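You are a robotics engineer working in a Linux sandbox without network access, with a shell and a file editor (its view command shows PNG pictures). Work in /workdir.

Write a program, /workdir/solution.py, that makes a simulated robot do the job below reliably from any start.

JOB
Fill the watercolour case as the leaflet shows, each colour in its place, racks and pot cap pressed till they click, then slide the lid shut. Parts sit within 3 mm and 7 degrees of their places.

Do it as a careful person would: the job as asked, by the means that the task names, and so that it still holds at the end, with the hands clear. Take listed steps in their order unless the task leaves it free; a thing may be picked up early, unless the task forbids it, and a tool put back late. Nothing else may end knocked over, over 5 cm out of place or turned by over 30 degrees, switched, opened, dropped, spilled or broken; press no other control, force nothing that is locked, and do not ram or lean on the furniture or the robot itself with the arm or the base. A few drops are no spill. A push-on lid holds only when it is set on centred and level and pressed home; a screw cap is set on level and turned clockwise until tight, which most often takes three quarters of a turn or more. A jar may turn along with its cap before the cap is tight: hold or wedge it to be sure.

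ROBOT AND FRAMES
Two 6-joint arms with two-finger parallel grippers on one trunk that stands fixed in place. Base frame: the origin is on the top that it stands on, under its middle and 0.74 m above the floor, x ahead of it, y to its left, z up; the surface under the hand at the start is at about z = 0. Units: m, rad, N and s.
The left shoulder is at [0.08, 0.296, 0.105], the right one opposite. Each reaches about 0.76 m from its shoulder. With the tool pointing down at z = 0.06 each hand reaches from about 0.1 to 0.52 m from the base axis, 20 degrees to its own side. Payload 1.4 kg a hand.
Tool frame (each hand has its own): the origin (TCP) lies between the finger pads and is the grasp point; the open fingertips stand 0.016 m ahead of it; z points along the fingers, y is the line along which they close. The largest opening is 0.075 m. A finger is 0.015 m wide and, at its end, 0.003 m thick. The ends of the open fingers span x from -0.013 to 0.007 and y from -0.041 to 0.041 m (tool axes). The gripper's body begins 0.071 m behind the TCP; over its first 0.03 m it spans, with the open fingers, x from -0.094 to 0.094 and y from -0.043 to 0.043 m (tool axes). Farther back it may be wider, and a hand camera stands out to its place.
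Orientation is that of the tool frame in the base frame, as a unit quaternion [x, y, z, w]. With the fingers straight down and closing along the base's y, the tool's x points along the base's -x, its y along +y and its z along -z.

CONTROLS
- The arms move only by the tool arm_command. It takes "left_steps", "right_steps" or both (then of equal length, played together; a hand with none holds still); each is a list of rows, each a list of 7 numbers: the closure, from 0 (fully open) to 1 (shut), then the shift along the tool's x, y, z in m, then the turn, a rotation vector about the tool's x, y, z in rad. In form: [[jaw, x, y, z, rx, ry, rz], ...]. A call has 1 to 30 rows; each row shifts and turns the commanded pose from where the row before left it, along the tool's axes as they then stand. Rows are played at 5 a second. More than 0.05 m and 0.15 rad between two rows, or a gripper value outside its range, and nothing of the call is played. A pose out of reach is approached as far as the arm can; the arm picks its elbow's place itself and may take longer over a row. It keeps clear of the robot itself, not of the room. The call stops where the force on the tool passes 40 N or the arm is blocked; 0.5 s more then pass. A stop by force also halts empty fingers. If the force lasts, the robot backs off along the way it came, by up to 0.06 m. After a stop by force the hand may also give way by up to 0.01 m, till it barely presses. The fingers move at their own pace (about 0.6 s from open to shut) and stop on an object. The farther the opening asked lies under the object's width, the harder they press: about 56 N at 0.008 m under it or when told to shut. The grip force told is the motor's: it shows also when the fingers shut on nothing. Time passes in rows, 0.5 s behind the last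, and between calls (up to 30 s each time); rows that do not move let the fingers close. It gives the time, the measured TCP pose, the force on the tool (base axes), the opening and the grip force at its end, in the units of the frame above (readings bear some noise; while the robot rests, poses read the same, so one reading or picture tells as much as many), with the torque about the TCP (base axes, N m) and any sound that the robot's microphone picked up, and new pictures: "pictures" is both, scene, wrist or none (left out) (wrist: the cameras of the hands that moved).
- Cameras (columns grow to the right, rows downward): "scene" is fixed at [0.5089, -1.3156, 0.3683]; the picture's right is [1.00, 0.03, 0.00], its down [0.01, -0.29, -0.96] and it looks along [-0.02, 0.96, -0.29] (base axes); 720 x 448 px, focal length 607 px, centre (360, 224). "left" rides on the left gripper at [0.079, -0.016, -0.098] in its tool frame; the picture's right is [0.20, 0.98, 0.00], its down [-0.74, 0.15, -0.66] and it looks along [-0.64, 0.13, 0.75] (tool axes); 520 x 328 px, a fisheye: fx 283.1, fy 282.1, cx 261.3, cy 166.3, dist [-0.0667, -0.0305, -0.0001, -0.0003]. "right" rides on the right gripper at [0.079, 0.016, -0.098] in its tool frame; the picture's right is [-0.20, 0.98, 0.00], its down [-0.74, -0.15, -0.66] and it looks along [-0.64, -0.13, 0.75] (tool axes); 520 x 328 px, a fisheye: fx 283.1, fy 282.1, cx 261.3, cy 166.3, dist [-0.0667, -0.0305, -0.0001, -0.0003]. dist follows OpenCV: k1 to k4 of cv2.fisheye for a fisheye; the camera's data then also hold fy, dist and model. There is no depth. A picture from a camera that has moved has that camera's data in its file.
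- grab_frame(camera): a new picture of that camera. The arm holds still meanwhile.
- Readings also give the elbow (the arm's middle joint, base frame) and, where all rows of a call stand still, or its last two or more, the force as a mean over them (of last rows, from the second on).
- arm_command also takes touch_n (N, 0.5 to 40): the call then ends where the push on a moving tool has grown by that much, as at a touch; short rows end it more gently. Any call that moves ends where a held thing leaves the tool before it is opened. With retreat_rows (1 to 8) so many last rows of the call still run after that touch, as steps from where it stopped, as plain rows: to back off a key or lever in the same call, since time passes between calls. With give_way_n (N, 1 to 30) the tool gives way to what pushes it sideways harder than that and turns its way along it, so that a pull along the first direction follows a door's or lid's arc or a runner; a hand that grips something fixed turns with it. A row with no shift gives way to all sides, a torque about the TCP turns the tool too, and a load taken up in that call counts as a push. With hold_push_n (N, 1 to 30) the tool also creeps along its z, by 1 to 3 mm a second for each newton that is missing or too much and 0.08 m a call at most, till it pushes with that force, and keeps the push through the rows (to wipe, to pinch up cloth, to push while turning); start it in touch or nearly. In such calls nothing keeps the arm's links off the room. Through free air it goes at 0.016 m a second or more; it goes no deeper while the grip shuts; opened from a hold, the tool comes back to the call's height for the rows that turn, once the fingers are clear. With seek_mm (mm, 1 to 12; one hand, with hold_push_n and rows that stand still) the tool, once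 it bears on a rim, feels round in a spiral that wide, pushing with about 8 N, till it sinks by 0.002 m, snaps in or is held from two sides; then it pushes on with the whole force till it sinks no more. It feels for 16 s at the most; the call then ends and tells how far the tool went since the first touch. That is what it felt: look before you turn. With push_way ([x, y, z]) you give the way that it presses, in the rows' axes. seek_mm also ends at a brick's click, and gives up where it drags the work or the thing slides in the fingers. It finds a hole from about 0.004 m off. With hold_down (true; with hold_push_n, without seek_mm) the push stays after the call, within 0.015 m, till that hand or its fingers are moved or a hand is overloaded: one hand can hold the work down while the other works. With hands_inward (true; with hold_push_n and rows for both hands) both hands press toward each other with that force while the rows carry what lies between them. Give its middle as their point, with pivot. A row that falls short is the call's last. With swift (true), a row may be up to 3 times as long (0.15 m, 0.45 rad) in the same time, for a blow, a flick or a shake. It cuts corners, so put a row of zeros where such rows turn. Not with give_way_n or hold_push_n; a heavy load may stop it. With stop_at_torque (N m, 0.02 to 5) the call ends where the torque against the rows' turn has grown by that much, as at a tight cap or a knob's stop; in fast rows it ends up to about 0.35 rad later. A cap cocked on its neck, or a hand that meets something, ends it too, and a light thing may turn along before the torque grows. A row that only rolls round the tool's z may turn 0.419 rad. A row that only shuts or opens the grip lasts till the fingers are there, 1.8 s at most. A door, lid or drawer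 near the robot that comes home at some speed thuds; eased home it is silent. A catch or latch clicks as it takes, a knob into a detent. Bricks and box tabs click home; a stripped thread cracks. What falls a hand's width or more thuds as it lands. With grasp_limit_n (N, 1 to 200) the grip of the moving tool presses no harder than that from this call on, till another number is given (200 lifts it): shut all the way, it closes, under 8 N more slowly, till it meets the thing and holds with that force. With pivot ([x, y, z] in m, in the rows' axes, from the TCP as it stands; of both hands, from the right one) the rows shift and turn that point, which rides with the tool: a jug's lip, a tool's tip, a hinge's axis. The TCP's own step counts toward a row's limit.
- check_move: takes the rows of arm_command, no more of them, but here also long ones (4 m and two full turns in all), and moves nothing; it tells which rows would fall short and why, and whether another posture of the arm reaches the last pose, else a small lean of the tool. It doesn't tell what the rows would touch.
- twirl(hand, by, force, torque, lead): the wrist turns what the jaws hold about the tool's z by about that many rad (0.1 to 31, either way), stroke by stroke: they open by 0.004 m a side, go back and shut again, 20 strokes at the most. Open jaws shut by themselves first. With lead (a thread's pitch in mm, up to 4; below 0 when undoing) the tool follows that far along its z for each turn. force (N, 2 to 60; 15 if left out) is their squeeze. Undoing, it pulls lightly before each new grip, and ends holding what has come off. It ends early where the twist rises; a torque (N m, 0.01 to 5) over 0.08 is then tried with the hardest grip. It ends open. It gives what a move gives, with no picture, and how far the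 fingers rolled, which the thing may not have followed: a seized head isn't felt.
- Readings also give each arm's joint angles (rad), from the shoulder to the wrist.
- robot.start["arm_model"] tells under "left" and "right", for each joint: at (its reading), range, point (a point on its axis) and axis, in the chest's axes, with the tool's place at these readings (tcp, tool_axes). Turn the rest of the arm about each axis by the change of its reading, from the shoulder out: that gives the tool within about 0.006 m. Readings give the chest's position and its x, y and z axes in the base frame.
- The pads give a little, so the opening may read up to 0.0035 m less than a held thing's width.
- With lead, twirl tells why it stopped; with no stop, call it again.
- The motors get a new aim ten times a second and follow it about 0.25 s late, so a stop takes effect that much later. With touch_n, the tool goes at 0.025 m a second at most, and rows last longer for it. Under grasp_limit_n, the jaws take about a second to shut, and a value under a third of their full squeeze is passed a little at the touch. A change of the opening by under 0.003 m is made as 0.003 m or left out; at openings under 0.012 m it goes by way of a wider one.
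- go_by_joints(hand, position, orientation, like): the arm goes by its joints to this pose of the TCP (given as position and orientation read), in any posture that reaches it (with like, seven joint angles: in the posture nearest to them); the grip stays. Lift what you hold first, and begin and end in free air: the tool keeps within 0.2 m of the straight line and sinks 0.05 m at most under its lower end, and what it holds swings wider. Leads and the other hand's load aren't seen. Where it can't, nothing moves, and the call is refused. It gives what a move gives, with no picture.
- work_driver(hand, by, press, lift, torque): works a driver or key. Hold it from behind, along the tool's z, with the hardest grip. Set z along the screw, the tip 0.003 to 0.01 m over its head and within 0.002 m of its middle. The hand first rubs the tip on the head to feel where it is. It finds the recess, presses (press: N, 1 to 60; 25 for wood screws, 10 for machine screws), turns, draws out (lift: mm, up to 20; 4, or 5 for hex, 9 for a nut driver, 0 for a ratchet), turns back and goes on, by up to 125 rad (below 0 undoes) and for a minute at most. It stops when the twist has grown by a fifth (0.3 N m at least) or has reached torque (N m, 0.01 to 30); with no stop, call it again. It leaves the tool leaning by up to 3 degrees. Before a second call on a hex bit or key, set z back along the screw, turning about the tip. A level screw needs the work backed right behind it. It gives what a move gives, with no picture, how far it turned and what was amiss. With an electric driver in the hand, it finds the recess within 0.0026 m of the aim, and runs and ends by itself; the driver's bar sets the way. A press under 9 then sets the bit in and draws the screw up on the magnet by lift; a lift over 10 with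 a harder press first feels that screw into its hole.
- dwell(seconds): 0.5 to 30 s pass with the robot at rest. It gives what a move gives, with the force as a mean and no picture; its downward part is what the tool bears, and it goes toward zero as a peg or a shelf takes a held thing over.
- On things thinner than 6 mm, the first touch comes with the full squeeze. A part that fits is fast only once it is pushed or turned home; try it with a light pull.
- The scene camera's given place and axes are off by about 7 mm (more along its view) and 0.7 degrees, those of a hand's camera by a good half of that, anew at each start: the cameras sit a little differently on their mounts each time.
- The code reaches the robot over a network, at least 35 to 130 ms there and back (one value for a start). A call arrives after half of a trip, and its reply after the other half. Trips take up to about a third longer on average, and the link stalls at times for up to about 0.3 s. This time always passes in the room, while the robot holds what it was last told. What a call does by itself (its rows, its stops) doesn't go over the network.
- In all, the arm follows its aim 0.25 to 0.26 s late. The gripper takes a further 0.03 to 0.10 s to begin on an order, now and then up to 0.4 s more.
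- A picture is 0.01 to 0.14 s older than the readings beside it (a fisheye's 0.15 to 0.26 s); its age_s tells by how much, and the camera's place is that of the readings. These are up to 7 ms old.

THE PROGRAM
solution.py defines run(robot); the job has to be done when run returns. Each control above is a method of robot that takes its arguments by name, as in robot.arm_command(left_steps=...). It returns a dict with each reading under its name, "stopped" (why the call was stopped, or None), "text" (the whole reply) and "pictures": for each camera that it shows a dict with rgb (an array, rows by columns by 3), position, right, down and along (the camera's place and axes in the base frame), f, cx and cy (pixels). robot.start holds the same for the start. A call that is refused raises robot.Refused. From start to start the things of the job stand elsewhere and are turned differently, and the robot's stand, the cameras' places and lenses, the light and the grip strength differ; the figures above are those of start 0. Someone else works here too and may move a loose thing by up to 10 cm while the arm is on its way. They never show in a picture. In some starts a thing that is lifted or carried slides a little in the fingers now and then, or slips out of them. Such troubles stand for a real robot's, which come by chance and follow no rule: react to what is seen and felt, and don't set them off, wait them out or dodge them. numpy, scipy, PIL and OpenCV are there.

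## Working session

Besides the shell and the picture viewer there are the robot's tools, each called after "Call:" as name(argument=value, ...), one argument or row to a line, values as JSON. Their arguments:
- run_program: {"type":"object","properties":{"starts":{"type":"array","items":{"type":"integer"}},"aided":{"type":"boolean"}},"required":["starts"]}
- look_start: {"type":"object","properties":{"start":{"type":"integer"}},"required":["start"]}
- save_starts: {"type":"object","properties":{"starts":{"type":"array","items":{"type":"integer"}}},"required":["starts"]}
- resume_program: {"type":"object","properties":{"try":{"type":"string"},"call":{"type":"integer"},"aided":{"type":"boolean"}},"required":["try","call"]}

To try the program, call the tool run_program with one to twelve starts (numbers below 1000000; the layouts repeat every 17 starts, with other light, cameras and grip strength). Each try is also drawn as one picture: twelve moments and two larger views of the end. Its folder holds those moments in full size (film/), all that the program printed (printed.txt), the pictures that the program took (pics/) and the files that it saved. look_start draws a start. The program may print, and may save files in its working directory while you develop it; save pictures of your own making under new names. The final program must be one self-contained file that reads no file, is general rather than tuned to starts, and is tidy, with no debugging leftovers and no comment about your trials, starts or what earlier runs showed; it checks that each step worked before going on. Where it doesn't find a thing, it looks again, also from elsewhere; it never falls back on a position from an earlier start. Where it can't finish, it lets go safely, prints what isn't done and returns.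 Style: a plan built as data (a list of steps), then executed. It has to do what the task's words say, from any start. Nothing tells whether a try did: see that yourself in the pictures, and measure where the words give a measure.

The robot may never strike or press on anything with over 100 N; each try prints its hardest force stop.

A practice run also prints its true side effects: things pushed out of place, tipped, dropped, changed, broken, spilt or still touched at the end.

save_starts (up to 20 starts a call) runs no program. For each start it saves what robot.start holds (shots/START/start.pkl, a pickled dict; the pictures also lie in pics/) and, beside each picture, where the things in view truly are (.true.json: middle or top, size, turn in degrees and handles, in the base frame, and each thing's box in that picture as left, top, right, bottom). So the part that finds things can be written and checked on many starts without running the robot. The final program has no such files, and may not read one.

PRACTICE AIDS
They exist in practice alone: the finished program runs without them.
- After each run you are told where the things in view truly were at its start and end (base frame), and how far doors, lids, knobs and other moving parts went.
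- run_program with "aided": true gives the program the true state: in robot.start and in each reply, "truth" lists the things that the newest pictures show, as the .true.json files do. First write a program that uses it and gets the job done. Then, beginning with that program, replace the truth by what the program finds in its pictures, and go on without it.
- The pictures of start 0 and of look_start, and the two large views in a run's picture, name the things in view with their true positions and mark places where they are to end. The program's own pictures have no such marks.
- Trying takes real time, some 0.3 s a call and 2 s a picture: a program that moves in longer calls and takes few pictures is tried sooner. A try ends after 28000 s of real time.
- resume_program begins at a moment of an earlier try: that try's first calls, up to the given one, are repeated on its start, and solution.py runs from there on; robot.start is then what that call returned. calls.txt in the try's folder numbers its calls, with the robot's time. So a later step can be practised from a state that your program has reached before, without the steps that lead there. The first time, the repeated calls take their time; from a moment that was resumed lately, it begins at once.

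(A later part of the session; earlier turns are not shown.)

```bash
cd /workdir && cat src/l_worker.py src/m_plan.py
```

```text
# ---------------------------------------------------------------- the steps of the job

NUDGE_HEIGHT = 0.030
ALIGNED_NOISE = np.diag([0.0003] * 3 + [0.03, 0.03, 0.01]) ** 2
AWKWARD = 2.5       # a part that costs more to take is dragged nearer first


@dataclass
class Step:
    name: str
    action: object          # the Worker's method that does the step
    kind: Kind = None
    way: object = None      # the Worker's method that leads the part in
    seat: tuple = None      # in the case, in mm
    rim: float = 0.0        # how far over the seat the edge lies that the part has to pass, in mm
    colour: str = None
    click: tuple = None     # where on the part to press it home, in mm
    leeway: float = 2.5     # how far over its seat the part may seem to be once it is let go, in mm

    @property
    def T(self):
        return pose(MM * np.array(self.seat))


def entries(step):
    """The ways to lead a pan into its seat with one corner first, each as poses in the case, and their worth.

    The tilted part comes down beside its place till it touches, sweeps level till its low corner
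    meets the seat's corner, and sinks. The last pose is the one that the corner then has.
    """
    half, dip = step.kind.half, min(step.rim + 0.3, 3.8)
    ways, worths = [], []
    for x, y, offset in zip(*combinations((1, -1), (1, -1), (-4.5, -2))):
        corner, side = half * (x, y, 0), unit(np.array([x, y, 0]))
        drop = 0.54 * MM * dip * np.cross(UP, corner / half ** 2)
        stations = ((offset, 22, 1), (offset, 4, 1), (offset, -dip - 2, 1), (2, -dip - 2, 1), (5, -dip - 3.5, 1),
                    (4, -dip - 5, 1), (1, -dip - 4.5, 0), (0, -dip, 1))
        ways.append([step.T @ pose(corner + MM * (a * side + (step.rim + z) * UP)) @ rot(lean * drop) @ pose(-corner)
                     for a, z, lean in stations])
        worths.append(-0.0008 * offset)
    return np.array(ways), np.array(worths)


class Worker(Handler):
    def __init__(self, robot):
        super().__init__(robot)
        self.done = {}      # by the name of each step that is done, the part that it seated

    def look_over(self, step):
        self.survey()

    def part_for(self, step):
        """The loose part that a step needs; a pan whose paint doesn't show will do till that is seen."""
        for last_look in (False, True):
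            parts = [part for part in self.room.parts if part.kind is step.kind and part.seat is None and part.colour in (step.colour, None)]
            if parts:
                return min(parts, key=lambda part: (part.colour != step.colour, norm(part.middle - self.room.case.middle)))
            if last_look:
                raise Trouble(f"the {step.name} was not found")
            self.search()

    def install(self, step):
        """Bring a part to its seat, or within easy reach if it has none, by way of drags and regrasps where needed."""
        room = self.room
        for _ in range(12):
            part, seat, fitters = self.part_for(step), None, self.hands
            if step.seat is None and remoteness(room, self.hands, part.kind, part.T) < 0.7:
                return part
            if step.seat is not None and part.colour == step.colour:
                fitters = [self.make_room()] if part.kind is LID_KIND else fitters
                seat = room.case.T @ step.T
            move = first_move(room, self.hands, part, seat, fitters)
            if (move is None or move.cost > AWKWARD) and self.bring_nearer(part):
                continue
            if move is None:
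                raise Trouble(f"the {step.name} is out of reach")
            note("==", step.name, move.arm.name, move.last, "cost %.1f r %.2f" % (move.cost, norm(part.middle - move.arm.root * (1, 1, 0))),
                 "tilt %.0f>%.0f" % (tilt_of(move.start @ move.grasp.T @ DOWN) / DEG, tilt_of(move.end @ move.grasp.shut @ DOWN) / DEG),
                 "w %.0f c %.1f" % (move.grasp.width / MM, move.grasp.cost))
            self.take(part, move)
            if not move.last:
                self.put(part, move)
            elif self.insert(part, move, step):
                return part
        raise Trouble(f"the {step.name} could not be brought home")

    def insert(self, part, move, step):
        """Lead a held part into its seat; False if pictures from two sides then show it beside it."""
        arm, room = move.arm, self.room
        equal, arm.clicks = inv(room.case.T @ step.T) @ move.end, 0
        step.way(self, arm, step, equal, self.go(arm, hover(move.end @ inv(arm.hold))))
        views = [self.draw_back(arm)]
        if part.kind is LID_KIND:
            return True
        views.append(self.look_round(arm, part.middle, views))
        if not self.sits(part, step.T @ equal, self.aligned(views), step.leeway):
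            return False
        if step.click:
            self.press(arm, part.T @ inv(equal), step)
            note("PRESSED", truth(part.kind.name, np.array(step.seat) + part.kind.middle / MM))
        part.seat = step.T @ equal
        room.put_case(room.case.T)
        return True

    def aligned(self, views):
        """Views of the case, shifted so that they agree on its place."""
        views = [copy(view) for view in views if view is not None]
        for view, case in zip(views, [self.spot_case(view) for view in views]):
            view.T = self.room.case.T @ inv(case) @ view.T
        return views

    def sits(self, part, seat, views, leeway):
        """Whether aligned views show a part in its seat, or over it by leeway mm at most."""
        kind, room = part.kind, self.room
        wanted, top = room.case.T @ seat, kind.middle + kind.half * UP
        found = examine(kind, wanted, views, (0.003, 0.003, 0.005, 0.1, 0.1, 0.1), kind.upper_wire, ALIGNED_NOISE, hidden=room.behind_walls)
        off = apply(found.T, top) - apply(wanted, top)
        note("SITS", part.colour or kind.name, "%.2f" % found.score, np.r_[off @ room.case.T[:3, :3], between(wanted, found.T)[3:] @ room.case.T[:3, :3]],
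             "apart %.2f" % norm(unit(views[0].eye - part.middle) - unit(views[-1].eye - part.middle)), truth(kind.name, apply(seat, kind.middle) / MM))
        if found.score < 0.35:
            raise Trouble(f"the {kind.name} is not to be seen in its place")
        part.T = found.T
        return norm(off[:2]) < 0.0025 and off[2] < MM * leeway

    def seated_off(self, arm, step, equal):
        """By a picture, the nudge from a seat to the held part."""
        view = self.room.look(arm)
        self.spot_held(arm, view)
        off = between(np.eye(4), inv(self.spot_case(view, 0.003) @ step.T) @ view.tool @ arm.hold @ inv(equal))
        note("OFF", off, arm.force, truth(step.kind.name, np.array(step.seat) + step.kind.middle / MM))
        return off

    def corner_in(self, arm, step, equal, view):
        """Draw a rack's low corner over the floor till it catches in the corner of its shallow recess, and lay the rack flat."""
        y = -np.sign(step.seat[1])
        for x in (1, -1) * 3:
            self.spot_held(arm, view)
            seat, corner = self.spot_case(view) @ step.T, step.kind.half * (x, y, 0)

            def lead(station, lean, *forces, **options):
                """Bring the corner to a station, in mm toward the recess's corner, with forces that way."""
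                T = pose(corner + MM * np.multiply(station, (x, y, 1))) @ rot(lean * DEG * np.array([-8 * y, 4 * x, 0])) @ pose(-corner)
                arm.glide(seat @ T @ equal @ inv(arm.hold), point=apply(arm.hold @ inv(equal), corner),
                          forces=np.multiply(forces or [NO_FORCE], (x, y, 1)) @ seat[:3, :3].T, **options)

            lead((-5, -7, 24), 1, still=0)
            lead((-5, -7, 6), 1, still=0)
            lead((-5, -7, 0), 1, NO_FORCE, (0, 0, -1), pace=0.003)
            lead((1, -6, 0), 1, (0.85, 0, -1), pace=0.002, still=0)
            lead((1, 1, 0), 1, (0.85, 0.85, -1), pace=0.002)
            lead((0.5, 0.5, 0), 0, (0.25, 0.25, -1.4), pace=0.004, still=2)
            if np.abs(self.seated_off(arm, step, equal)[:2]).max() < 0.0013:
                return self.let_go(arm, arm.grasp.width + 0.011)
            view = self.draw_back(arm)
        raise Trouble(f"the {step.name} would not go in")

    def tilt_in(self, arm, step, equal, view):
        """Lead a pan into its cell with one corner first."""
        room, part, tried = self.room, arm.held, np.zeros(8)
        for _ in range(5):
            self.spot_held(arm, view)
            case = self.spot_case(view)
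            ways, worths = entries(step)
            ways = case @ ways @ equal @ inv(arm.hold)
            load = np.c_[apply(arm.hold, part.kind.rim), np.zeros(len(part.kind.rim))]
            boxes = [box for box in room.boxes([part]) if (box[0][2, 3] + MM * box[2][2]) > MM * (step.seat[2] + step.rim + 1.5)]
            q = inverse(arm.root, ways)
            gaps = [room.clearance(arm, q[:, [0, 1, 2, -1]], arm.gap, None, boxes).min(1) + 0.002,
                    room.low_gap(placed(ways[:, :3], load), boxes).min(1) - 0.0015]
            gaps = np.where(arm.slack(q).min(1) > 0.01, np.min(gaps, 0), -1)
            best = (np.minimum(gaps, 0.004) + 0.1 * gaps + worths - 0.001 * tried).argmax()
            note("ways", best, "%.1f" % (gaps[best] / MM))
            if gaps[best] < -0.002:
                break
            way, tried[best] = ways[best, :-1], tried[best] + 1
            arm.glide(*way[:2], still=0)
            arm.glide(way[2], pace=0.006)
            arm.glide(*shift(z=between(way[2], arm.tool)[2] + 0.0003) @ way[3:5], pace=0.005)
            arm.glide(*way[5:], pace=0.008, still=2)
            off = self.seated_off(arm, step, equal)
            if norm(off[:2]) < 0.002 and off[2] < 0.0035:
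                return self.let_go(arm, arm.grasp.width + 0.011)
            view = self.draw_back(arm)
        raise Trouble(f"the {step.name} would not go in")

    def nudge_in(self, arm, step, equal, view):
        """Set a round part down a little beside its seat, where it tips in, and sweep it home with one finger."""
        room, opening = self.room, arm.grasp.width + 0.008
        self.spot_held(arm, view)
        case = self.spot_case(view)
        tool = case @ step.T @ equal @ arm.grasp.shut
        bottom = tool @ arm.hold
        lowest = np.r_[bottom[:2, 3], apply(bottom, step.kind.rim)[:, 2].min()]
        down = pose(apply(case @ step.T, MM * step.rim * UP) - lowest) @ tool
        level_with = shift(z=apply(case, NUDGE_HEIGHT * UP)[2] - apply(down, TIP)[:, 2].min()) @ down
        sweeps = np.array([[pose(a * sign * tool[:3, 1]) @ T for a, T in ((-0.003, down), (-0.003, level_with), (0.0085, level_with))]
                           for sign in (1, -1)])
        boxes = room.boxes([arm.held] + [part for part in room.parts if part.kind is POT_KIND and step.kind is CAP_KIND])
        gaps = room.clearance(arm, inverse(arm.root, sweeps), opening, None, boxes).min(1)
        note("sweeps", gaps / MM)
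        down, start, end = sweeps[gaps.argmax()]
        arm.glide(hover(down, 0.025), shift(z=0.008) @ down, shift(z=-0.003) @ down, pace=0.008, still=2)
        note("down", between(down, arm.tool), truth(step.kind.name, np.array(step.seat) + step.kind.middle / MM))
        self.let_go(arm, opening)
        note("open", truth(step.kind.name, np.array(step.seat) + step.kind.middle / MM))
        arm.glide(start, end, shift(z=0.003) @ level_with, pace=0.005)

    def lay_in(self, arm, step, equal, view):
        """Lower the brush past the end wall, line it up over its forks and let it drop in."""
        forks = MM * np.array([[-69, 0, 0], [68, 0, 0]])
        self.spot_held(arm, view)
        seat = self.spot_case(view) @ step.T

        def tools(*stations):
            return [seat @ shift(MM * x, 0, MM * z) @ equal @ inv(arm.hold) for x, z in stations]

        arm.glide(*tools((6, 33), (6, 15)), still=2)
        for attempt in range(8):
            seat = self.spot_case(self.room.look(arm)) @ step.T
            arm.glide(*tools((3, 12), (0, 6), (-2, 1)), pace=0.006, still=2)
            off = apply(inv(seat) @ arm.tool @ arm.hold @ inv(equal), forks) - forks
            note("lay", off.ravel() / MM, truth("brush", step.seat), arm.force)
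            if np.abs(off[:, 1]).max() < 0.0015 + 0.0002 * attempt:
                break
            arm.glide(shift(z=0.01) @ arm.tool, still=2)
        else:
            raise Trouble("the brush would not line up with its forks")
        arm.glide(*tools((-9, 1)), pace=0.006)
        self.let_go(arm, arm.grasp.width + 0.008)

    def press(self, arm, T, step):
        """Press on a part at T with the shut fingers till it clicks."""
        room, point, arm.opening = self.room, apply(T, MM * np.array(step.click)), 0
        tools = pose(point) @ rot_z(heading(point - arm.root)) @ SLANTS
        tools = tools @ pose(-fingertip(tools))
        costs = tool_costs(room, arm, shift(z=0.003) @ tools, 0, room.boxes([part for part in room.parts if part.seat is None]))
        touch, before = tools[costs.argmin()], room.case.T
        touch = self.spot_case(self.go(arm, hover(touch))) @ inv(before) @ touch
        arm.glide(hover(touch, 0.012), shift(z=-0.001) @ touch)
        for force in (6, 12, 17, 22, 28):
            if not arm.clicks:
                arm.push(-force * UP, pace=0.01, still=2)
                note("press", force, between(touch, arm.tool), arm.force, arm.reply.get("heard"))
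        arm.push(NO_FORCE, pace=0.01)
        arm.glide(hover(touch), still=2)
        if not arm.clicks:
            raise Trouble("there was no click")

    def make_room(self):
        """Drag the case to where the lid can be slid in; gives the arm to slide it with."""
        def best_arm(place):
            return min(self.hands, key=lambda arm: entry_costs(arm, place))

        self.move_case(lambda places: np.min([entry_costs(arm, places) for arm in self.hands], 0),
                       lambda place: lid_fits(self.room, best_arm(place), place))
        return best_arm(self.room.case.T)

    def thread_in(self, arm, step, equal, view):
        """Feel one corner of the lid into its groove, swing the other in after it, and slide the lid half way."""
        self.spot_held(arm, view)
        case, hold = self.spot_case(view), arm.hold @ inv(equal)

        def lead(*stations, forces=(NO_FORCE,), **options):
            """Lead the lid through stations with forces in the case's axes; gives where its corner is, as lid_at counts."""
            arm.glide(*(case @ lid_at(*station) @ inv(hold) for station in stations), point=apply(hold, LID_CORNER),
                      forces=forces @ case[:3, :3].T, **options)
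            corner = apply(inv(case) @ arm.tool @ hold, LID_CORNER) / MM - GROOVE[0] * UP
            note("lead", np.array(stations[-1][:3]), corner, truth("lid"), arm.force)
            return corner

        on_walls = lead((116, LID[1], 20, 0, 0, -2), (116, LID[1], 2, 0, 0, -2), forces=(NO_FORCE, -UP), pace=0.008, still=2)
        case = case @ shift(z=MM * (on_walls[2] + GROOVE[0] - CASE_HEIGHT))
        lead((116, LID[1], 18))
        for _ in range(4):
            lead((140, 56, 18, 8, 1))
            beside, bias = np.array([117, 60, 4.5, 8, 0.5]), np.zeros(5)
            for _ in range(4):
                miss = beside[:3] - lead(beside + bias + (4, -6, 6, 0, 0), beside + bias, pace=0.006)
                if np.abs(miss).max() < 1.2:
                    break
                bias[:3] += miss
            lead(bias + (117, 65, 4.5, 8, 0.5), forces=(NO_FORCE, (0, 1.5, 0)), pace=0.003)
            lead(bias + (117, 66, -2, 8, 0.5), forces=((0, 1.5, 0), (0, 1.5, -1.2)), pace=0.001)
            lead(bias + (117, 69, 0, 3, 0.5), forces=((0, 1.5, -1),), pace=0.002)
            lead(bias + (114, 69, 0, 0, 0.3), forces=((0, 1, -0.5),), pace=0.001)
            x, y, z = lead(bias + (104, 69, 0, -1, 0.3), forces=((0, 1, -0.5),), pace=0.001)
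            if x < 112 and abs(z) < 3:
                break
            lead((140, y - 2, z + 1), pace=0.005)
        else:
            raise Trouble("the lid would not enter its grooves")
        arm.held.seat = lid_at(x) @ equal
        stations = [(ahead, y - 1, z + 0.5) for ahead in range(80, -41, -20)]
        able = arm.slack(inverse(arm.root, np.array([hover(case @ lid_at(*station) @ inv(hold)) for station in stations]))) > 0.03
        x, _, _ = lead(*stations[:max(1, np.cumprod(able).sum())], pace=0.01)
        arm.held.seat = lid_at(x) @ equal
        self.let_go(arm, arm.grasp.opening)

    def shut(self, step):
        """Slide the lid along its grooves till a picture shows it home."""
        room = self.room
        lid = next(part for part in room.parts if part.kind is LID_KIND)
        room.put_case(room.case.T)
        for _ in range(5):
            view = room.look(self.busy)
            case = self.spot_case(view)
            lid.T = case @ lid.seat
            seen = inv(case) @ self.spot(lid, view)
            short = seen[0, 3] - LID_SHUT[0, 3]
            note("LID", between(LID_SHUT, seen), truth("lid"))
            lid.seat = shift(short) @ LID_SHUT @ rot_z(np.round(yaw_of(seen) / np.pi) * np.pi)
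            if short < 0.0015:
                return lid
            path = shift(-np.linspace(0, short + 0.008, 3 + int(short / 0.012))) @ lid.seat
            end = inv(room.case.T) @ self.slide(lid, room.case.T @ path, -1.5 * case[:3, 0])
            lid.seat[0, 3] = max(end[0, 3], LID_SHUT[0, 3])
            room.put_case(room.case.T)
            self.busy.glide(hover(self.busy.tool, 0.015), hover(self.busy.tool), still=2)
        raise Trouble("the lid would not shut")

    def tidy(self, step):
        """Drag a board that has been moved back to where it stood."""
        for board, home in zip(self.room.boards, self.homes):
            def astray(poses):
                return 60 * norm(poses[..., :3, 3] - home[:3, 3]) + 6 * np.abs(wrap(yaw_of(poses) - yaw_of(home)))

            while astray(board.T) > 2:
                drag = best_drag(self.room, self.hands, board, astray)
                if drag is None or board.drags > 9:
                    raise Trouble("a board could not be put back")
                self.drag(drag)

    def rest(self, step):
        for arm in sorted(self.hands, key=lambda arm: arm is not self.busy):
            self.room.travel(arm, self.room.parked(arm))


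# ---------------------------------------------------------------- the job, in the leaflet's order

PLAN = [
    Step("look over the bench", Worker.look_over),
    *(Step(f"{row} rack", Worker.install, RACK_KIND, Worker.corner_in, (*seat, 11), 2, click=(CELL_PITCH / 2, 0, RACK[2]))
      for row, seat in zip(("warm", "cool"), RACK_SEATS)),
    *(Step(f"{colour} pan", Worker.install, PAN_KIND, Worker.tilt_in,
           (RACK_SEATS[k // 5][0] + CELL_PITCH * (k % 5 - 2), RACK_SEATS[k // 5][1], 14), 7, colour)
      for k, colour in enumerate(PAINTS)),
    *(Step(f"{which} well", Worker.install, WELL_KIND, Worker.nudge_in, (*seat, 12.4), 6)
      for which, seat in zip(("inner", "outer"), WELL_SEATS)),
    Step("pot", Worker.install, POT_KIND, Worker.nudge_in, (*POT_SEAT, 12.4), 6, leeway=4),
    Step("pot cap", Worker.install, CAP_KIND, Worker.nudge_in, (*POT_SEAT, 29.4), 7, click=(0, 0, CAP[1]), leeway=5),
    Step("brush", Worker.install, BRUSH_KIND, Worker.lay_in, (-41.3, 0, 31), 4),
    Step("fetch the lid", Worker.install, LID_KIND),
    Step("put the boards back", Worker.tidy),
    Step("lid", Worker.install, LID_KIND, Worker.thread_in, (CASE_LENGTH + LID[0], 0, CASE_HEIGHT)),
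    Step("shut the lid", Worker.shut),
    Step("take the hands away", Worker.rest),
]
TRIES = 7


def work(worker):
    """Do the first step that isn't done, over and over, till none is left or one has failed too often."""
    failures, troubled = Counter(), False
    while (steps := [step for step in PLAN if step.name not in worker.done]) and failures[steps[0].name] < TRIES:
        step = steps[0]
        try:
            if troubled:
                worker.recover()
            note("STEP", step.name, None if troubled else checkpoint(worker, "s%d" % PLAN.index(step)))
            worker.done[step.name], troubled = step.action(worker, step), False
        except Exception as trouble:
            note("EXC", "" if isinstance(trouble, Trouble) else traceback.format_exc(limit=-3))
            print(f"{step.name}: {trouble}")
            note("TROUBLE", step.name, trouble, checkpoint(worker, "t%d" % sum(failures.values())))
            failures[step.name] += 1
            troubled = True
    return steps


def run(robot):
    worker = Worker(robot)
    left = work(worker)
    print("Not done: " + ", ".join(step.name for step in left) if left else "The case is filled and shut.")
```

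```bash
cd /workdir && cat dev.py x20.py nt.sh rp.py t65.py t63.py build.sh; ls; ls tries 2>/dev/null | tail -20
```

```text
# ================================================================ development harness
import pickle, io, glob as _glob, traceback, time as _time
np.set_printoptions(precision=1, suppress=True, linewidth=200)
QUIET = False
class Spy:
    def __init__(s, robot, count=0):
        s.robot, s.count, s.log, s.start, s.Refused, s.views = robot, count, [], robot.start, robot.Refused, []
    def __getattr__(s, name):
        def call(**k):
            s.count += 1
            r = getattr(s.robot, name)(**k)
            s.log.append((s.count, name, {a: b for a, b in k.items() if 'steps' not in a}, {a: b for a, b in r.items() if a != 'pictures'}))
            extra = [l for l in r['text'].split('\n') if not l.startswith(('left_', 'right_', 'chest', 'clock')) and 'joints allow' not in l]
            if name != 'grab_frame' and extra: note('  >>', ' | '.join(extra)[:300])
            return r
        return call
SPY = None
LINES = []
def note(*items):
    def show(x):
        if isinstance(x, np.ndarray) and x.shape == (6,): return '[%.1f %.1f %.1f | %.1f %.1f %.1f]' % (*(x[:3] / MM), *(x[3:] / DEG))
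        return str(x)
    line = ' '.join([str(SPY.count if SPY else '')] + [show(x) for x in items])
    LINES.append(line)
    if not QUIET: print(line)
def _shared():
    out = {n: v for n, v in globals().items() if isinstance(v, (type, Kind, type(note))) and getattr(v, '__module__', None) == note.__module__}
    out['SPY'] = SPY
    return out
def dump(obj, path):
    names = {id(v): n for n, v in _shared().items() if v is not None}
    class P(pickle.Pickler):
        def persistent_id(s, o): return names.get(id(o))
    with open(path, 'wb') as f: P(f).dump(obj)
def undump(path):
    class U(pickle.Unpickler):
        def persistent_load(s, n): return globals()[n]
    with open(path, 'rb') as f: return U(f).load()
def checkpoint(w, name):
    dump((SPY.count, w), f'ck_{name}.pkl'); flush(); return name + ' %ds' % (_time.time() - T0)
T0 = _time.time()
def flush():
    open('notes.txt', 'w').write('\n'.join(LINES) + '\n')
_look = Room.look
def _spied_look(room, arm):
    v = _look(room, arm)
    if SPY is not None and room.case is not None:
        SPY.views.append(dict(call=SPY.count, rgb=cv2.imencode('.jpg', v.rgb, [1, 97, cv2.IMWRITE_JPEG_SAMPLING_FACTOR, cv2.IMWRITE_JPEG_SAMPLING_FACTOR_444])[1], T=v.T, tool=v.tool, gap=v.gap, arm=arm.name, blocked=np.packbits(v.blocked), gain=v.gain, focal=v.focal, centre=v.centre, dist=v.dist,
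                              case=room.case.T, parts=[(p.kind.name, p.T, p.colour) for p in room.parts], hold=arm.hold, held=arm.held and arm.held.kind.name))
    return v
Room.look = _spied_look
_follow = Arm.follow
LAGS = []
def _spied_follow(arm, path, pace=0.04, still=1, forces=(0 * UP,), **k):
    q0 = arm.q
    _follow(arm, path, pace, still, forces, **k)
    if len(path): LAGS.append(dict(call=SPY.count, arm=arm.name, q0=q0, path=np.array(path), pace=pace, still=still, force=np.array(forces[-1]), aim=arm.aim, motor=arm.motor, q=arm.q, droop=arm.droop(arm.q), z=arm.tool[2, 3], friction=arm.friction(arm.q), rub=arm.rub))
Arm.follow = _spied_follow
_final_run = run
def run(robot):
    global SPY
    SPY = Spy(robot)
    try:
        if RESUME:
            SPY.count, w = undump(_glob.glob('/workdir/runs/%s*/ck_%s.pkl' % RESUME)[0])
        else:
            w = Worker(SPY)
        experiment(w)
    except Exception:
        print(" | ".join(l.strip() for l in traceback.format_exc(limit=-4).split("\n")[1:] if "~" not in l and "^" not in l)[-600:])
    finally:
        pickle.dump(dict(log=SPY.log, views=SPY.views, lags=LAGS), open('log.pkl', 'wb')); open('notes.txt', 'w').write('\n'.join(LINES) + '\n')
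def pick(w, name, colour=None, k=0):
    return [p for p in w.room.parts if p.kind.name == name and (colour is None or p.colour == colour)][k]
def truth(name, near=None):
    """the true place of a thing in the case's frame (mm), from the latest reply that lists both"""
    L = [e[3]['truth'] for e in SPY.log if e[3].get('truth')]
    if not L: return None
    cases = [t for l in L for t in l if t['name'] == 'watercolour case']
    if not cases: return None
    C = flat(*cases[-1]['centre'][:2], cases[-1]['yaw'] * DEG)
    out = [(apply(inv(C), np.array(t['centre'])) / MM, wrap(t['yaw'] - cases[-1]['yaw'], 180), t['tilt']) for t in L[-1] if name in t['name']]
    if near is not None: out = sorted(out, key=lambda o: norm(o[0][:2] - np.array(near)[:2]))[:1]
    return ' '.join('T(%.1f %.1f %.1f y%d t%d)' % (*(o[0] - (0 if near is None else np.array(near))), o[1], o[2]) for o in out)
RESUME = None
def experiment(w):
    global QUIET
    QUIET = True
    left = work(w)
    print("LEFT", [s.name for s in left][:3], "calls", SPY.count, "clock", w.busy.reply.get("clock"), "real %.0f" % (_time.time() - T0))
#!/bin/bash
# nt.sh RUN_start from to [filter]
awk -v a=$2 -v b=$3 '$1+0>=a && $1+0<=b' runs/$1/notes.txt | grep -v "EXC $" | grep "${4:-.}" | cut -c1-${W:-150}
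# rebuild a run's views offline
from dl import *
import json
def picture(run,name):
    f='runs/%s/pics/%s'%(run,name);d=json.load(open(f+'.json'));d['rgb']=cv2.imread(f+'.png')[:,:,::-1].copy();return d
def survey_of(run):
    w=loadck(run,'s1');L=pickle.load(open('runs/%s/log.pkl'%run,'rb'))['log'];room=w.room;views=[];truth={}
    last=int([l for l in open('runs/%s/notes.txt'%run) if 'STEP warm rack' in l][0].split()[0])
    names=sorted(f[:-5] for f in os.listdir('runs/%s/pics'%run) if f.endswith('.json') and '.true' not in f and not f.startswith('000'))
    room.case=None;room.parts=[];room.boards=[];k=0
    for a in room.arms: a.errors=a.errors*0;a.gain=np.ones(3)
    for c,n,kw,r in L[:last]:
        for t in r.get('truth') or []: truth.setdefault((t['name'],round(t['centre'][0],2),round(t['centre'][1],2)),t)
        if n=='grab_frame':
            name=names[k];k+=1
            if kw['camera']!='scene':
                a=[a for a in room.arms if a.name==kw['camera']][0];pic=picture(run,name)
                a.robot=types.SimpleNamespace(grab_frame=lambda camera:{'pictures':{camera:pic}});views.append(room.look(a));views[-1].call=c
        else:
            for a in room.arms: a.read(r)
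    return w,views,list(truth.values())
import os
from rp import *
keep=[];init=Calibration.__init__
def spy(s,a): init(s,a);keep.append(s)
Calibration.__init__=spy
lib.BOARD_SIZE=(154,129.5)
run=sys.argv[1];w,views,truth=survey_of(run);room=w.room;calibrate(room,views);C=keep[-1]
print((w.hands[0].errors*1000).round(),fmt(inv(room.boards[1].T)@room.boards[0].T))
ims=[]
for v in views:
    print(v.call,np.round(v.motor,1),[('b%d'%room.boards.index(l) if l in room.boards else 'c' if l else 'f')+' %.0f'%x for (u,l),x in C.misfits.items() if u is v])
    im=canvas(v,.75)
    for l in room.boards+[room.case]: overlay(im,v,l.kind.wire,l.T,.75,(0,255,255))
    ims.append(im)
sheet(ims,4)
from dl import *
np.set_printoptions(precision=0,suppress=True,linewidth=200)
for run in sys.argv[1:]:
    w=loadck(run,'s1');room=w.room;L=pickle.load(open('runs/%s/log.pkl'%run,'rb'))['log']
    tr={}
    for c,n,k,r in L[:60]:
        for t in r.get('truth') or []: tr.setdefault((t['name'],round(t['centre'][0],2),round(t['centre'][1],2)),t)
    tr=list(tr.values());case=[t for t in tr if t['name']=='watercolour case'][0]
    C=room.case.T@inv(flat(*case['centre'][:2],case['yaw']*DEG));out=[]
    for p in room.parts:
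        P=np.array([apply(C,np.array(t['centre'])) for t in tr]);k=norm(P[:,:2]-p.middle[:2]).argmin()
        out.append('%s%s'%((p.colour or p.kind.name)[:3],((p.middle-P[k])/MM).round().astype(int).tolist()))
    print(run,'C',mm(between(np.eye(4),C)),' '.join(out).replace(', ',','))
    print('   err',[(a.errors*1000).round().astype(int).tolist() for a in w.hands],'boards',[mm(between(np.eye(4),inv(room.bench)@b.T)) for b in room.boards])
#!/bin/bash
# build.sh [extra files]: lib.py = all of src; solution.py = src + extras
cd /workdir; cat src/*.py > lib.py; cat src/*.py "$@" > solution.py
bak
base.py
build.sh
cal.pkl
cal0.pkl
cal1.pkl
cal10.pkl
cal11.pkl
cal12.pkl
cal13.pkl
cal14.pkl
cal15.pkl
cal16.pkl
cal2.pkl
cal3.pkl
cal4.pkl
cal5.pkl
cal6.pkl
cal7.pkl
cal8.pkl
cal9.pkl
chk2.pkl
chk3.pkl
dbg.py
dbg2.py
dev.py
dl.py
ed.py
ex6.py
fake.py
fr.pkl
fr0.pkl
fr17.pkl
fr34.pkl
holds.pkl
lib.py
lst.py
mp.py
nt.sh
o1
o1.txt
o2
o2.txt
old
pics
room0.pkl
room1.pkl
room10.pkl
room11.pkl
room12.pkl
room13.pkl
room14.pkl
room15.pkl
room16.pkl
room2.pkl
room3.pkl
room4.pkl
room5.pkl
room6.pkl
room7.pkl
room8.pkl
room9.pkl
rp.py
runs
shots
solution.py
src
start0
survey.pkl
t10.py
t15.py
t18.py
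t19.py
t20.py
t21.py
t22.py
t23.py
t24.py
t25.py
t26.py
t27.py
t28.py
t29.py
t30.py
t31.py
t32.py
t33.py
t34.py
t35.py
t36.py
t37.py
t38.py
t39.py
t40.py
t41.py
t42.py
t43.py
t44.py
t45.py
t46.py
t47.py
t48.py
t49.py
t50.py
t51.py
t52.py
t53.py
t54.py
t55.py
t56.py
t60.py
t61.py
t62.py
t63.py
t64.py
t65.py
t7.py
vw.py
x1.py
x10.py
x11.py
x12.py
x13.py
x14.py
x15.py
x16.py
x17.py
x18.py
x19.py
x2.py
x20.py
x21.py
x22.py
x3.py
x4.py
x5.py
x6.py
x7.py
x8.py
x9.py
```

```bash
cd /workdir && cat t64.py dl.py t19.py; ls runs | tail -30
```

```text
from dbg2 import *
import lib
lib.note=lambda *a:None
keep=[];init=Calibration.__init__
def spy(s,a): init(s,a);keep.append(s)
Calibration.__init__=spy
def bench_of(D):
    v=View(D['start']['pictures']['scene']);v.balance(grey_gain(v.rgb,~v.blocked));v.blocked|=v.cover_balls(np.vstack([Arm(Stub(D['start']),n).balls() for n in('left','right')]+[MAST_BALLS]))
    return find_bench(v)
if __name__=='__main__':
  for s in map(int,sys.argv[1:]):
    b=None
    for size in((156.4,132),(155,130),(153,129)):
        D,room,views,truth=load(s);b=room.bench=bench_of(D) if b is None else b
        lib.BOARD_SIZE=size;calibrate(room,views);C=keep[-1]
        m=lambda f:np.mean([min(x,40) for (v,l),x in C.misfits.items() if f(l)])
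        a=views[0].arm;P=apply(room.boards[0].T,(-.05,0,.03));q=inverse(a.root,pose(P)@rot_z(heading(P-a.root))@DOWN)
        dz=(forward(a.root,q+a.bend(q))-forward(a.root,q))[2,3]/MM
        print(s,size,'board %.1f case %.1f fing %.1f'%(m(lambda l:l in room.boards),m(lambda l:l is room.case),m(lambda l:l is None)),len(C.misfits),'rel',fmt(inv(room.boards[1].T)@room.boards[0].T),'dz %.1f'%dz,flush=True)
# load a checkpoint offline
from vw import *
import lib,types
def loadck(run,name):
    class U(pickle.Unpickler):
        def persistent_load(s,n): return None if n=='SPY' else getattr(lib,n)
    return U(open(rundir(run)+'/ck_%s.pkl'%name,'rb')).load()[1]
def mm(x): return '[%.1f %.1f %.1f | %.1f %.1f %.1f]'%(*(x[:3]/MM),*(x[3:]/DEG))
lib.note=lambda *a:print(*[mm(x) if isinstance(x,np.ndarray) and x.shape==(6,) else x for x in a])
from dbg2 import *
KN={k.name:k for k in KINDS}
def getroom(s):
    bench,leaf,boards,case,parts,errs=pickle.load(open(f'room{s}.pkl','rb'));st=pickle.load(open(f'shots/{s}/start.pkl','rb'))
    arms=[Arm(Stub(st),n) for n in('left','right')];room=Room(arms,bench);room.leaflet,room.leaflet_doubt=leaf,(.005,.005)
    room.boards=[Part(BOARD_KIND,b) for b in boards];room.case=Part(CASE_KIND,case);room.parts=[Part(KN[k],T,colour=c) for k,T,c in parts]
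    for a,e in zip(arms,errs): a.errors=e;a.motor=FOLDED+(a.motor[0],0,0,0,0,0)
    return room,[a for a in arms if a.errors.any()]
ROW=list(PAINTS)
def seats(room):
    out=[];ps=lambda n:[p for p in room.parts if p.kind.name==n]
    out+=[(p,shift(*(MM*np.array((*r,11))))) for p,r in zip(ps('rack'),RACK_SEATS)]
    un=[c for c in ROW if not any(p.colour==c for p in room.parts)]
    for p in ps('pan'): p.colour=p.colour or un.pop()
    out+=[([p for p in ps('pan') if p.colour==c][0],shift(*(MM*np.array((-41.7+24*(i%5-2),26 if i<5 else -26,13))))) for i,c in enumerate(ROW)]
    out+=[(p,shift(*(MM*np.array((*r,12.4))))) for p,r in zip(ps('well'),WELL_SEATS)]
    out+=[(ps('pot')[0],shift(.083,.0278,.0124)),(ps('cap')[0],shift(.083,.0278,.0294)),(ps('brush')[0],shift(-.0413,0,.033)),(ps('lid')[0],shift(.004,0,.042))]
    return out
if __name__=='__main__':
  for s in map(int,sys.argv[1:]):
    room,arms=getroom(s);txt='';t0=time.time()
    for p,seat in seats(room):
        T=room.case.T@seat;chain='';r=min(norm(p.middle[:2]-a.root[:2]) for a in arms)
        for k in range(4):
            m=first_move(room,arms,p,T,[q for q in room.parts if q.seat is not None and q.kind.name in('rack','pot')])
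            if m is None: chain+='X';break
            tl=[np.arccos(-(P@m.grasp.T)[2,2])/DEG for P in(m.start,m.end)]
            chain+=m.arm.name[0]+'%d>%d'%tuple(np.round(tl))+('' if m.last else '(%.1f)'%m.cost);p.T=m.end
            if m.last: break
        p.T,p.seat=T,seat
        if 'X' in chain or len(chain)>22 or r<.13: txt+=' %s@%.2f:%s'%(p.colour or p.kind.name,r,chain)
    print(s,'%.0fs'%(time.time()-t0),txt)
035_start9
036_start9
037_start9
038_start9
039_start9
040_start9
041_start9
042_start9
043_start9
044_start9
045_start9
046_start9
047_start9
048_start9
049_start0
049_start9
050_start9
051_start0
051_start4
051_start7
051_start9
052_start4
052_start7
052_start9
053_start0
053_start1
053_start3
053_start4
053_start7
053_start9
```

```bash
cd /workdir && python3 - <<'E'
from ed import *
sub('b_vision','BOARD_SIZE, BOARD_HEIGHT = (156.4, 132), 6','BOARD_SIZE, BOARD_HEIGHT = (154, 129.5), 6')
E
./build.sh dev.py x20.py; cat dbg2.py | head -40
cat > t66.py <<'E'
from t64 import *
import rp
lib.note=lambda *a:None
def one(room,views,tag):
    b=room.bench
    for arm in room.arms:
        own=[v for v in views if v.arm is arm]
        if own: arm.gain=grey_gain(np.vstack([v.rgb for v in own]),np.vstack([~v.blocked for v in own]))
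    for v in views: v.arm.locate(v);v.arm.mask(v)
    G=[find_box(views,b,BOARD_KIND,b@p,.12,10) for p in BOARD_PLACES]
    calibrate(room,views);C=keep[-1]
    m=lambda f:np.mean([min(x,40) for (v,l),x in C.misfits.items() if f(l)])
    f3=lambda T:'None' if T is None else '(%.0f %.0f %.1f)'%(T[0,3]/MM,T[1,3]/MM,yaw_of(T)/DEG)
    print(tag,'misfit %.1f %.1f'%(m(lambda l:l in room.boards),m(lambda l:l is room.case)),'colour',[f3(g if g is None else inv(B.T)@g) for g,B in zip(G,room.boards)],'bench',[f3(inv(B.T)@b@p) for p,B in zip(BOARD_PLACES,room.boards)],'final',[f3(inv(room.bench)@B.T) for B in room.boards],flush=True)
for s in sys.argv[1:]:
    if s.isdigit():
        D,room,views,truth=load(int(s));room.bench=bench_of(D)
    else:
        w,views,truth=rp.survey_of(s);room=w.room
        v=View(rp.picture(s,sorted(f[:-5] for f in os.listdir('runs/%s/pics'%s) if f.endswith('scene.json'))[0]));v.balance(grey_gain(v.rgb,~v.blocked));room.bench=find_bench(v)
    one(room,views,s)
E
(python3 t66.py 0 1 2 3 4 5 6 7 8 053_start0 053_start3 053_start4 > o1 2>&1 & python3 t66.py 9 10 11 12 13 14 15 16 053_start1 053_start7 053_start9 > o2 2>&1; wait); cat o1 o2 | tr -d "'"
```

```text
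from dbg import *
import os
PATH={s:f'runs/{"009" if s in (0,3,8,9,10,13) else "010"}_start{s}/survey.pkl' for s in range(17)}
def load(s):
    D=pickle.load(open(PATH.get(s,s),'rb'));arms=[Arm(Stub(D['start']),n) for n in('left','right')];A={a.name:a for a in arms}
    room=Room(arms,D['bench']);views=[];truth=[]
    def add(ts):
        for t in ts or []:
            if not any(u['name']==t['name'] and norm(np.array(u['centre'])-t['centre'])<.004 for u in truth): truth.append(t)
    add(D['start'].get('truth'))
    for e in D['log']:
        a=A[e['arm']];o=[b for b in arms if b is not a][0]
        a.motor,a.way,a.gap=e['motor'],e['way'],e['gap'];o.motor=e['other'] if 'other' in e else e['motors'][o.name]
        a.robot.grab_frame=lambda camera:{'pictures':{camera:e['pic']}}
        views.append(room.look(a));add(e['truth'])
    for a in arms: a.robot=None
    return D,room,views,truth
0 misfit 3.2 2.3 colour [(67 -4 -0.7), (-0 -32 0.8)] bench [(-16 -27 2.8), (-42 -25 2.8)] final [(-251 307 3.2), (-162 -290 3.2)]
1 misfit 3.4 4.8 colour [(29 8 -0.3), (15 -32 -2.5)] bench [(53 17 -2.3), (26 18 -2.5)] final [(-196 285 1.3), (-180 -315 1.5)]
2 misfit 4.5 3.5 colour [(5 -8 2.8), (20 -11 -2.4)] bench [(13 -21 -2.2), (-23 -14 -2.9)] final [(-194 329 -0.3), (-185 -277 0.4)]
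3 misfit 4.5 4.2 colour [(15 1 6.6), (-9 12 0.8)] bench [(3 6 3.6), (-3 9 0.8)] final [(-192 294 -3.6), (-186 -309 -0.8)]
4 misfit 1.4 1.9 colour [(-6 -3 -5.7), (3 -8 -3.5)] bench [(-20 -15 2.3), (-3 4 1.5)] final [(-180 313 -1.8), (-193 -306 -1.0)]
5 misfit 2.2 4.3 colour [(-15 -7 5.9), (-9 -3 4.3)] bench [(-6 5 1.4), (6 6 1.3)] final [(-188 293 -0.9), (-194 -308 -0.8)]
6 misfit 3.9 2.6 colour [(-28 5 -2.3), (-3 47 1.1)] bench [(-1 3 1.2), (9 3 1.1)] final [(-185 294 -0.2), (-185 -306 -0.1)]
7 misfit 3.1 3.6 colour [(-9 -15 1.1), (-4 11 -0.4)] bench [(-21 -15 1.1), (-9 -14 0.6)] final [(-173 316 -1.6), (-190 -285 -1.1)]
8 misfit 4.6 7.1 colour [(-6 11 2.4), (18 17 1.9)] bench [(45 39 -6.1), (-6 15 -4.6)] final [(-191 268 3.1), (-174 -304 1.6)]
053_start0 misfit 3.2 3.2 colour [(70 -13 -0.8), (-6 -33 1.1)] bench [(-8 -23 2.7), (-40 -20 2.6)] final [(-254 306 2.3), (-169 -293 2.4)]
053_start3 misfit 3.1 3.8 colour [(10 4 5.9), (8 11 1.7)] bench [(-5 15 2.4), (-22 21 -0.3)] final [(-189 289 -3.9), (-187 -316 -1.2)]
053_start4 misfit 1.3 2.8 colour [(-5 -3 -1.0), (3 -11 -2.3)] bench [(-22 -15 2.5), (-3 5 1.7)] final [(-183 311 -1.5), (-191 -308 -0.7)]
9 misfit 4.1 5.0 colour [(38 17 1.6), (-5 -33 -4.4)] bench [(25 3 -3.4), (-13 6 -3.9)] final [(-180 313 -1.6), (-193 -289 -1.1)]
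10 misfit 2.3 4.0 colour [(3 10 -3.9), (15 -7 -3.7)] bench [(-5 -16 0.1), (-9 -37 0.8)] final [(-186 316 -0.1), (-182 -263 -0.8)]
11 misfit 3.7 3.7 colour [(28 50 -3.3), (38 27 2.4)] bench [(24 -16 0.2), (14 3 -0.6)] final [(-194 318 -0.7), (-189 -301 0.1)]
12 misfit 1.8 1.9 colour [(13 -1 2.0), (-1 11 1.9)] bench [(1 -17 0.5), (5 -16 0.4)] final [(-187 315 -0.0), (-185 -286 0.1)]
13 misfit 3.8 2.9 colour [(-26 -15 -0.6), (1 10 0.1)] bench [(-9 16 2.4), (13 17 2.1)] final [(-184 279 -0.9), (-190 -322 -0.6)]
14 misfit 2.7 3.2 colour [(3 15 4.4), (2 -7 2.2)] bench [(-19 -45 1.4), (-9 -32 0.7)] final [(-186 340 0.1), (-181 -273 0.8)]
15 misfit 1.7 2.3 colour [(8 2 -4.0), (12 -4 4.9)] bench [(17 17 0.5), (21 17 0.4)] final [(-194 272 2.5), (-167 -328 2.6)]
16 misfit 2.0 2.4 colour [(-25 -8 -8.6), (-0 27 1.5)] bench [(-29 4 0.9), (-26 2 2.0)] final [(-189 292 0.1), (-182 -305 -1.0)]
053_start1 misfit 2.6 5.8 colour [(28 11 0.9), (20 -33 -0.7)] bench [(28 5 -0.6), (20 6 -0.7)] final [(-194 293 1.1), (-181 -308 1.2)]
053_start7 misfit 3.8 4.2 colour [(-6 -10 0.8), (-4 -5 -5.6)] bench [(-18 -11 0.8), (-10 -11 0.4)] final [(-171 313 -1.8), (-190 -286 -1.4)]
053_start9 misfit 3.7 4.3 colour [(37 24 3.4), (-3 -29 -3.6)] bench [(15 14 -3.1), (-22 17 -3.6)] final [(-187 297 -0.4), (-187 -305 0.1)]
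```

```bash
cd /workdir && python3 - <<'E'
import json,glob
for s in (4,8,10,11,3):
    L=json.load(open(glob.glob(f'shots/{s}/pics/*scene.true.json')[0]))
    L=L if isinstance(L,list) else L.get('things',L)
    if s==4: print([t['name'] for t in L])
E
```

```text
['watercolour case', 'paint pan', 'paint pan', 'paint pan', 'paint pan', 'paint pan', 'paint pan', 'paint pan', 'paint pan', 'paint pan', 'paint pan', 'mixing well', 'mixing well', 'rinsing pot', 'travel brush', 'sliding lid']
```

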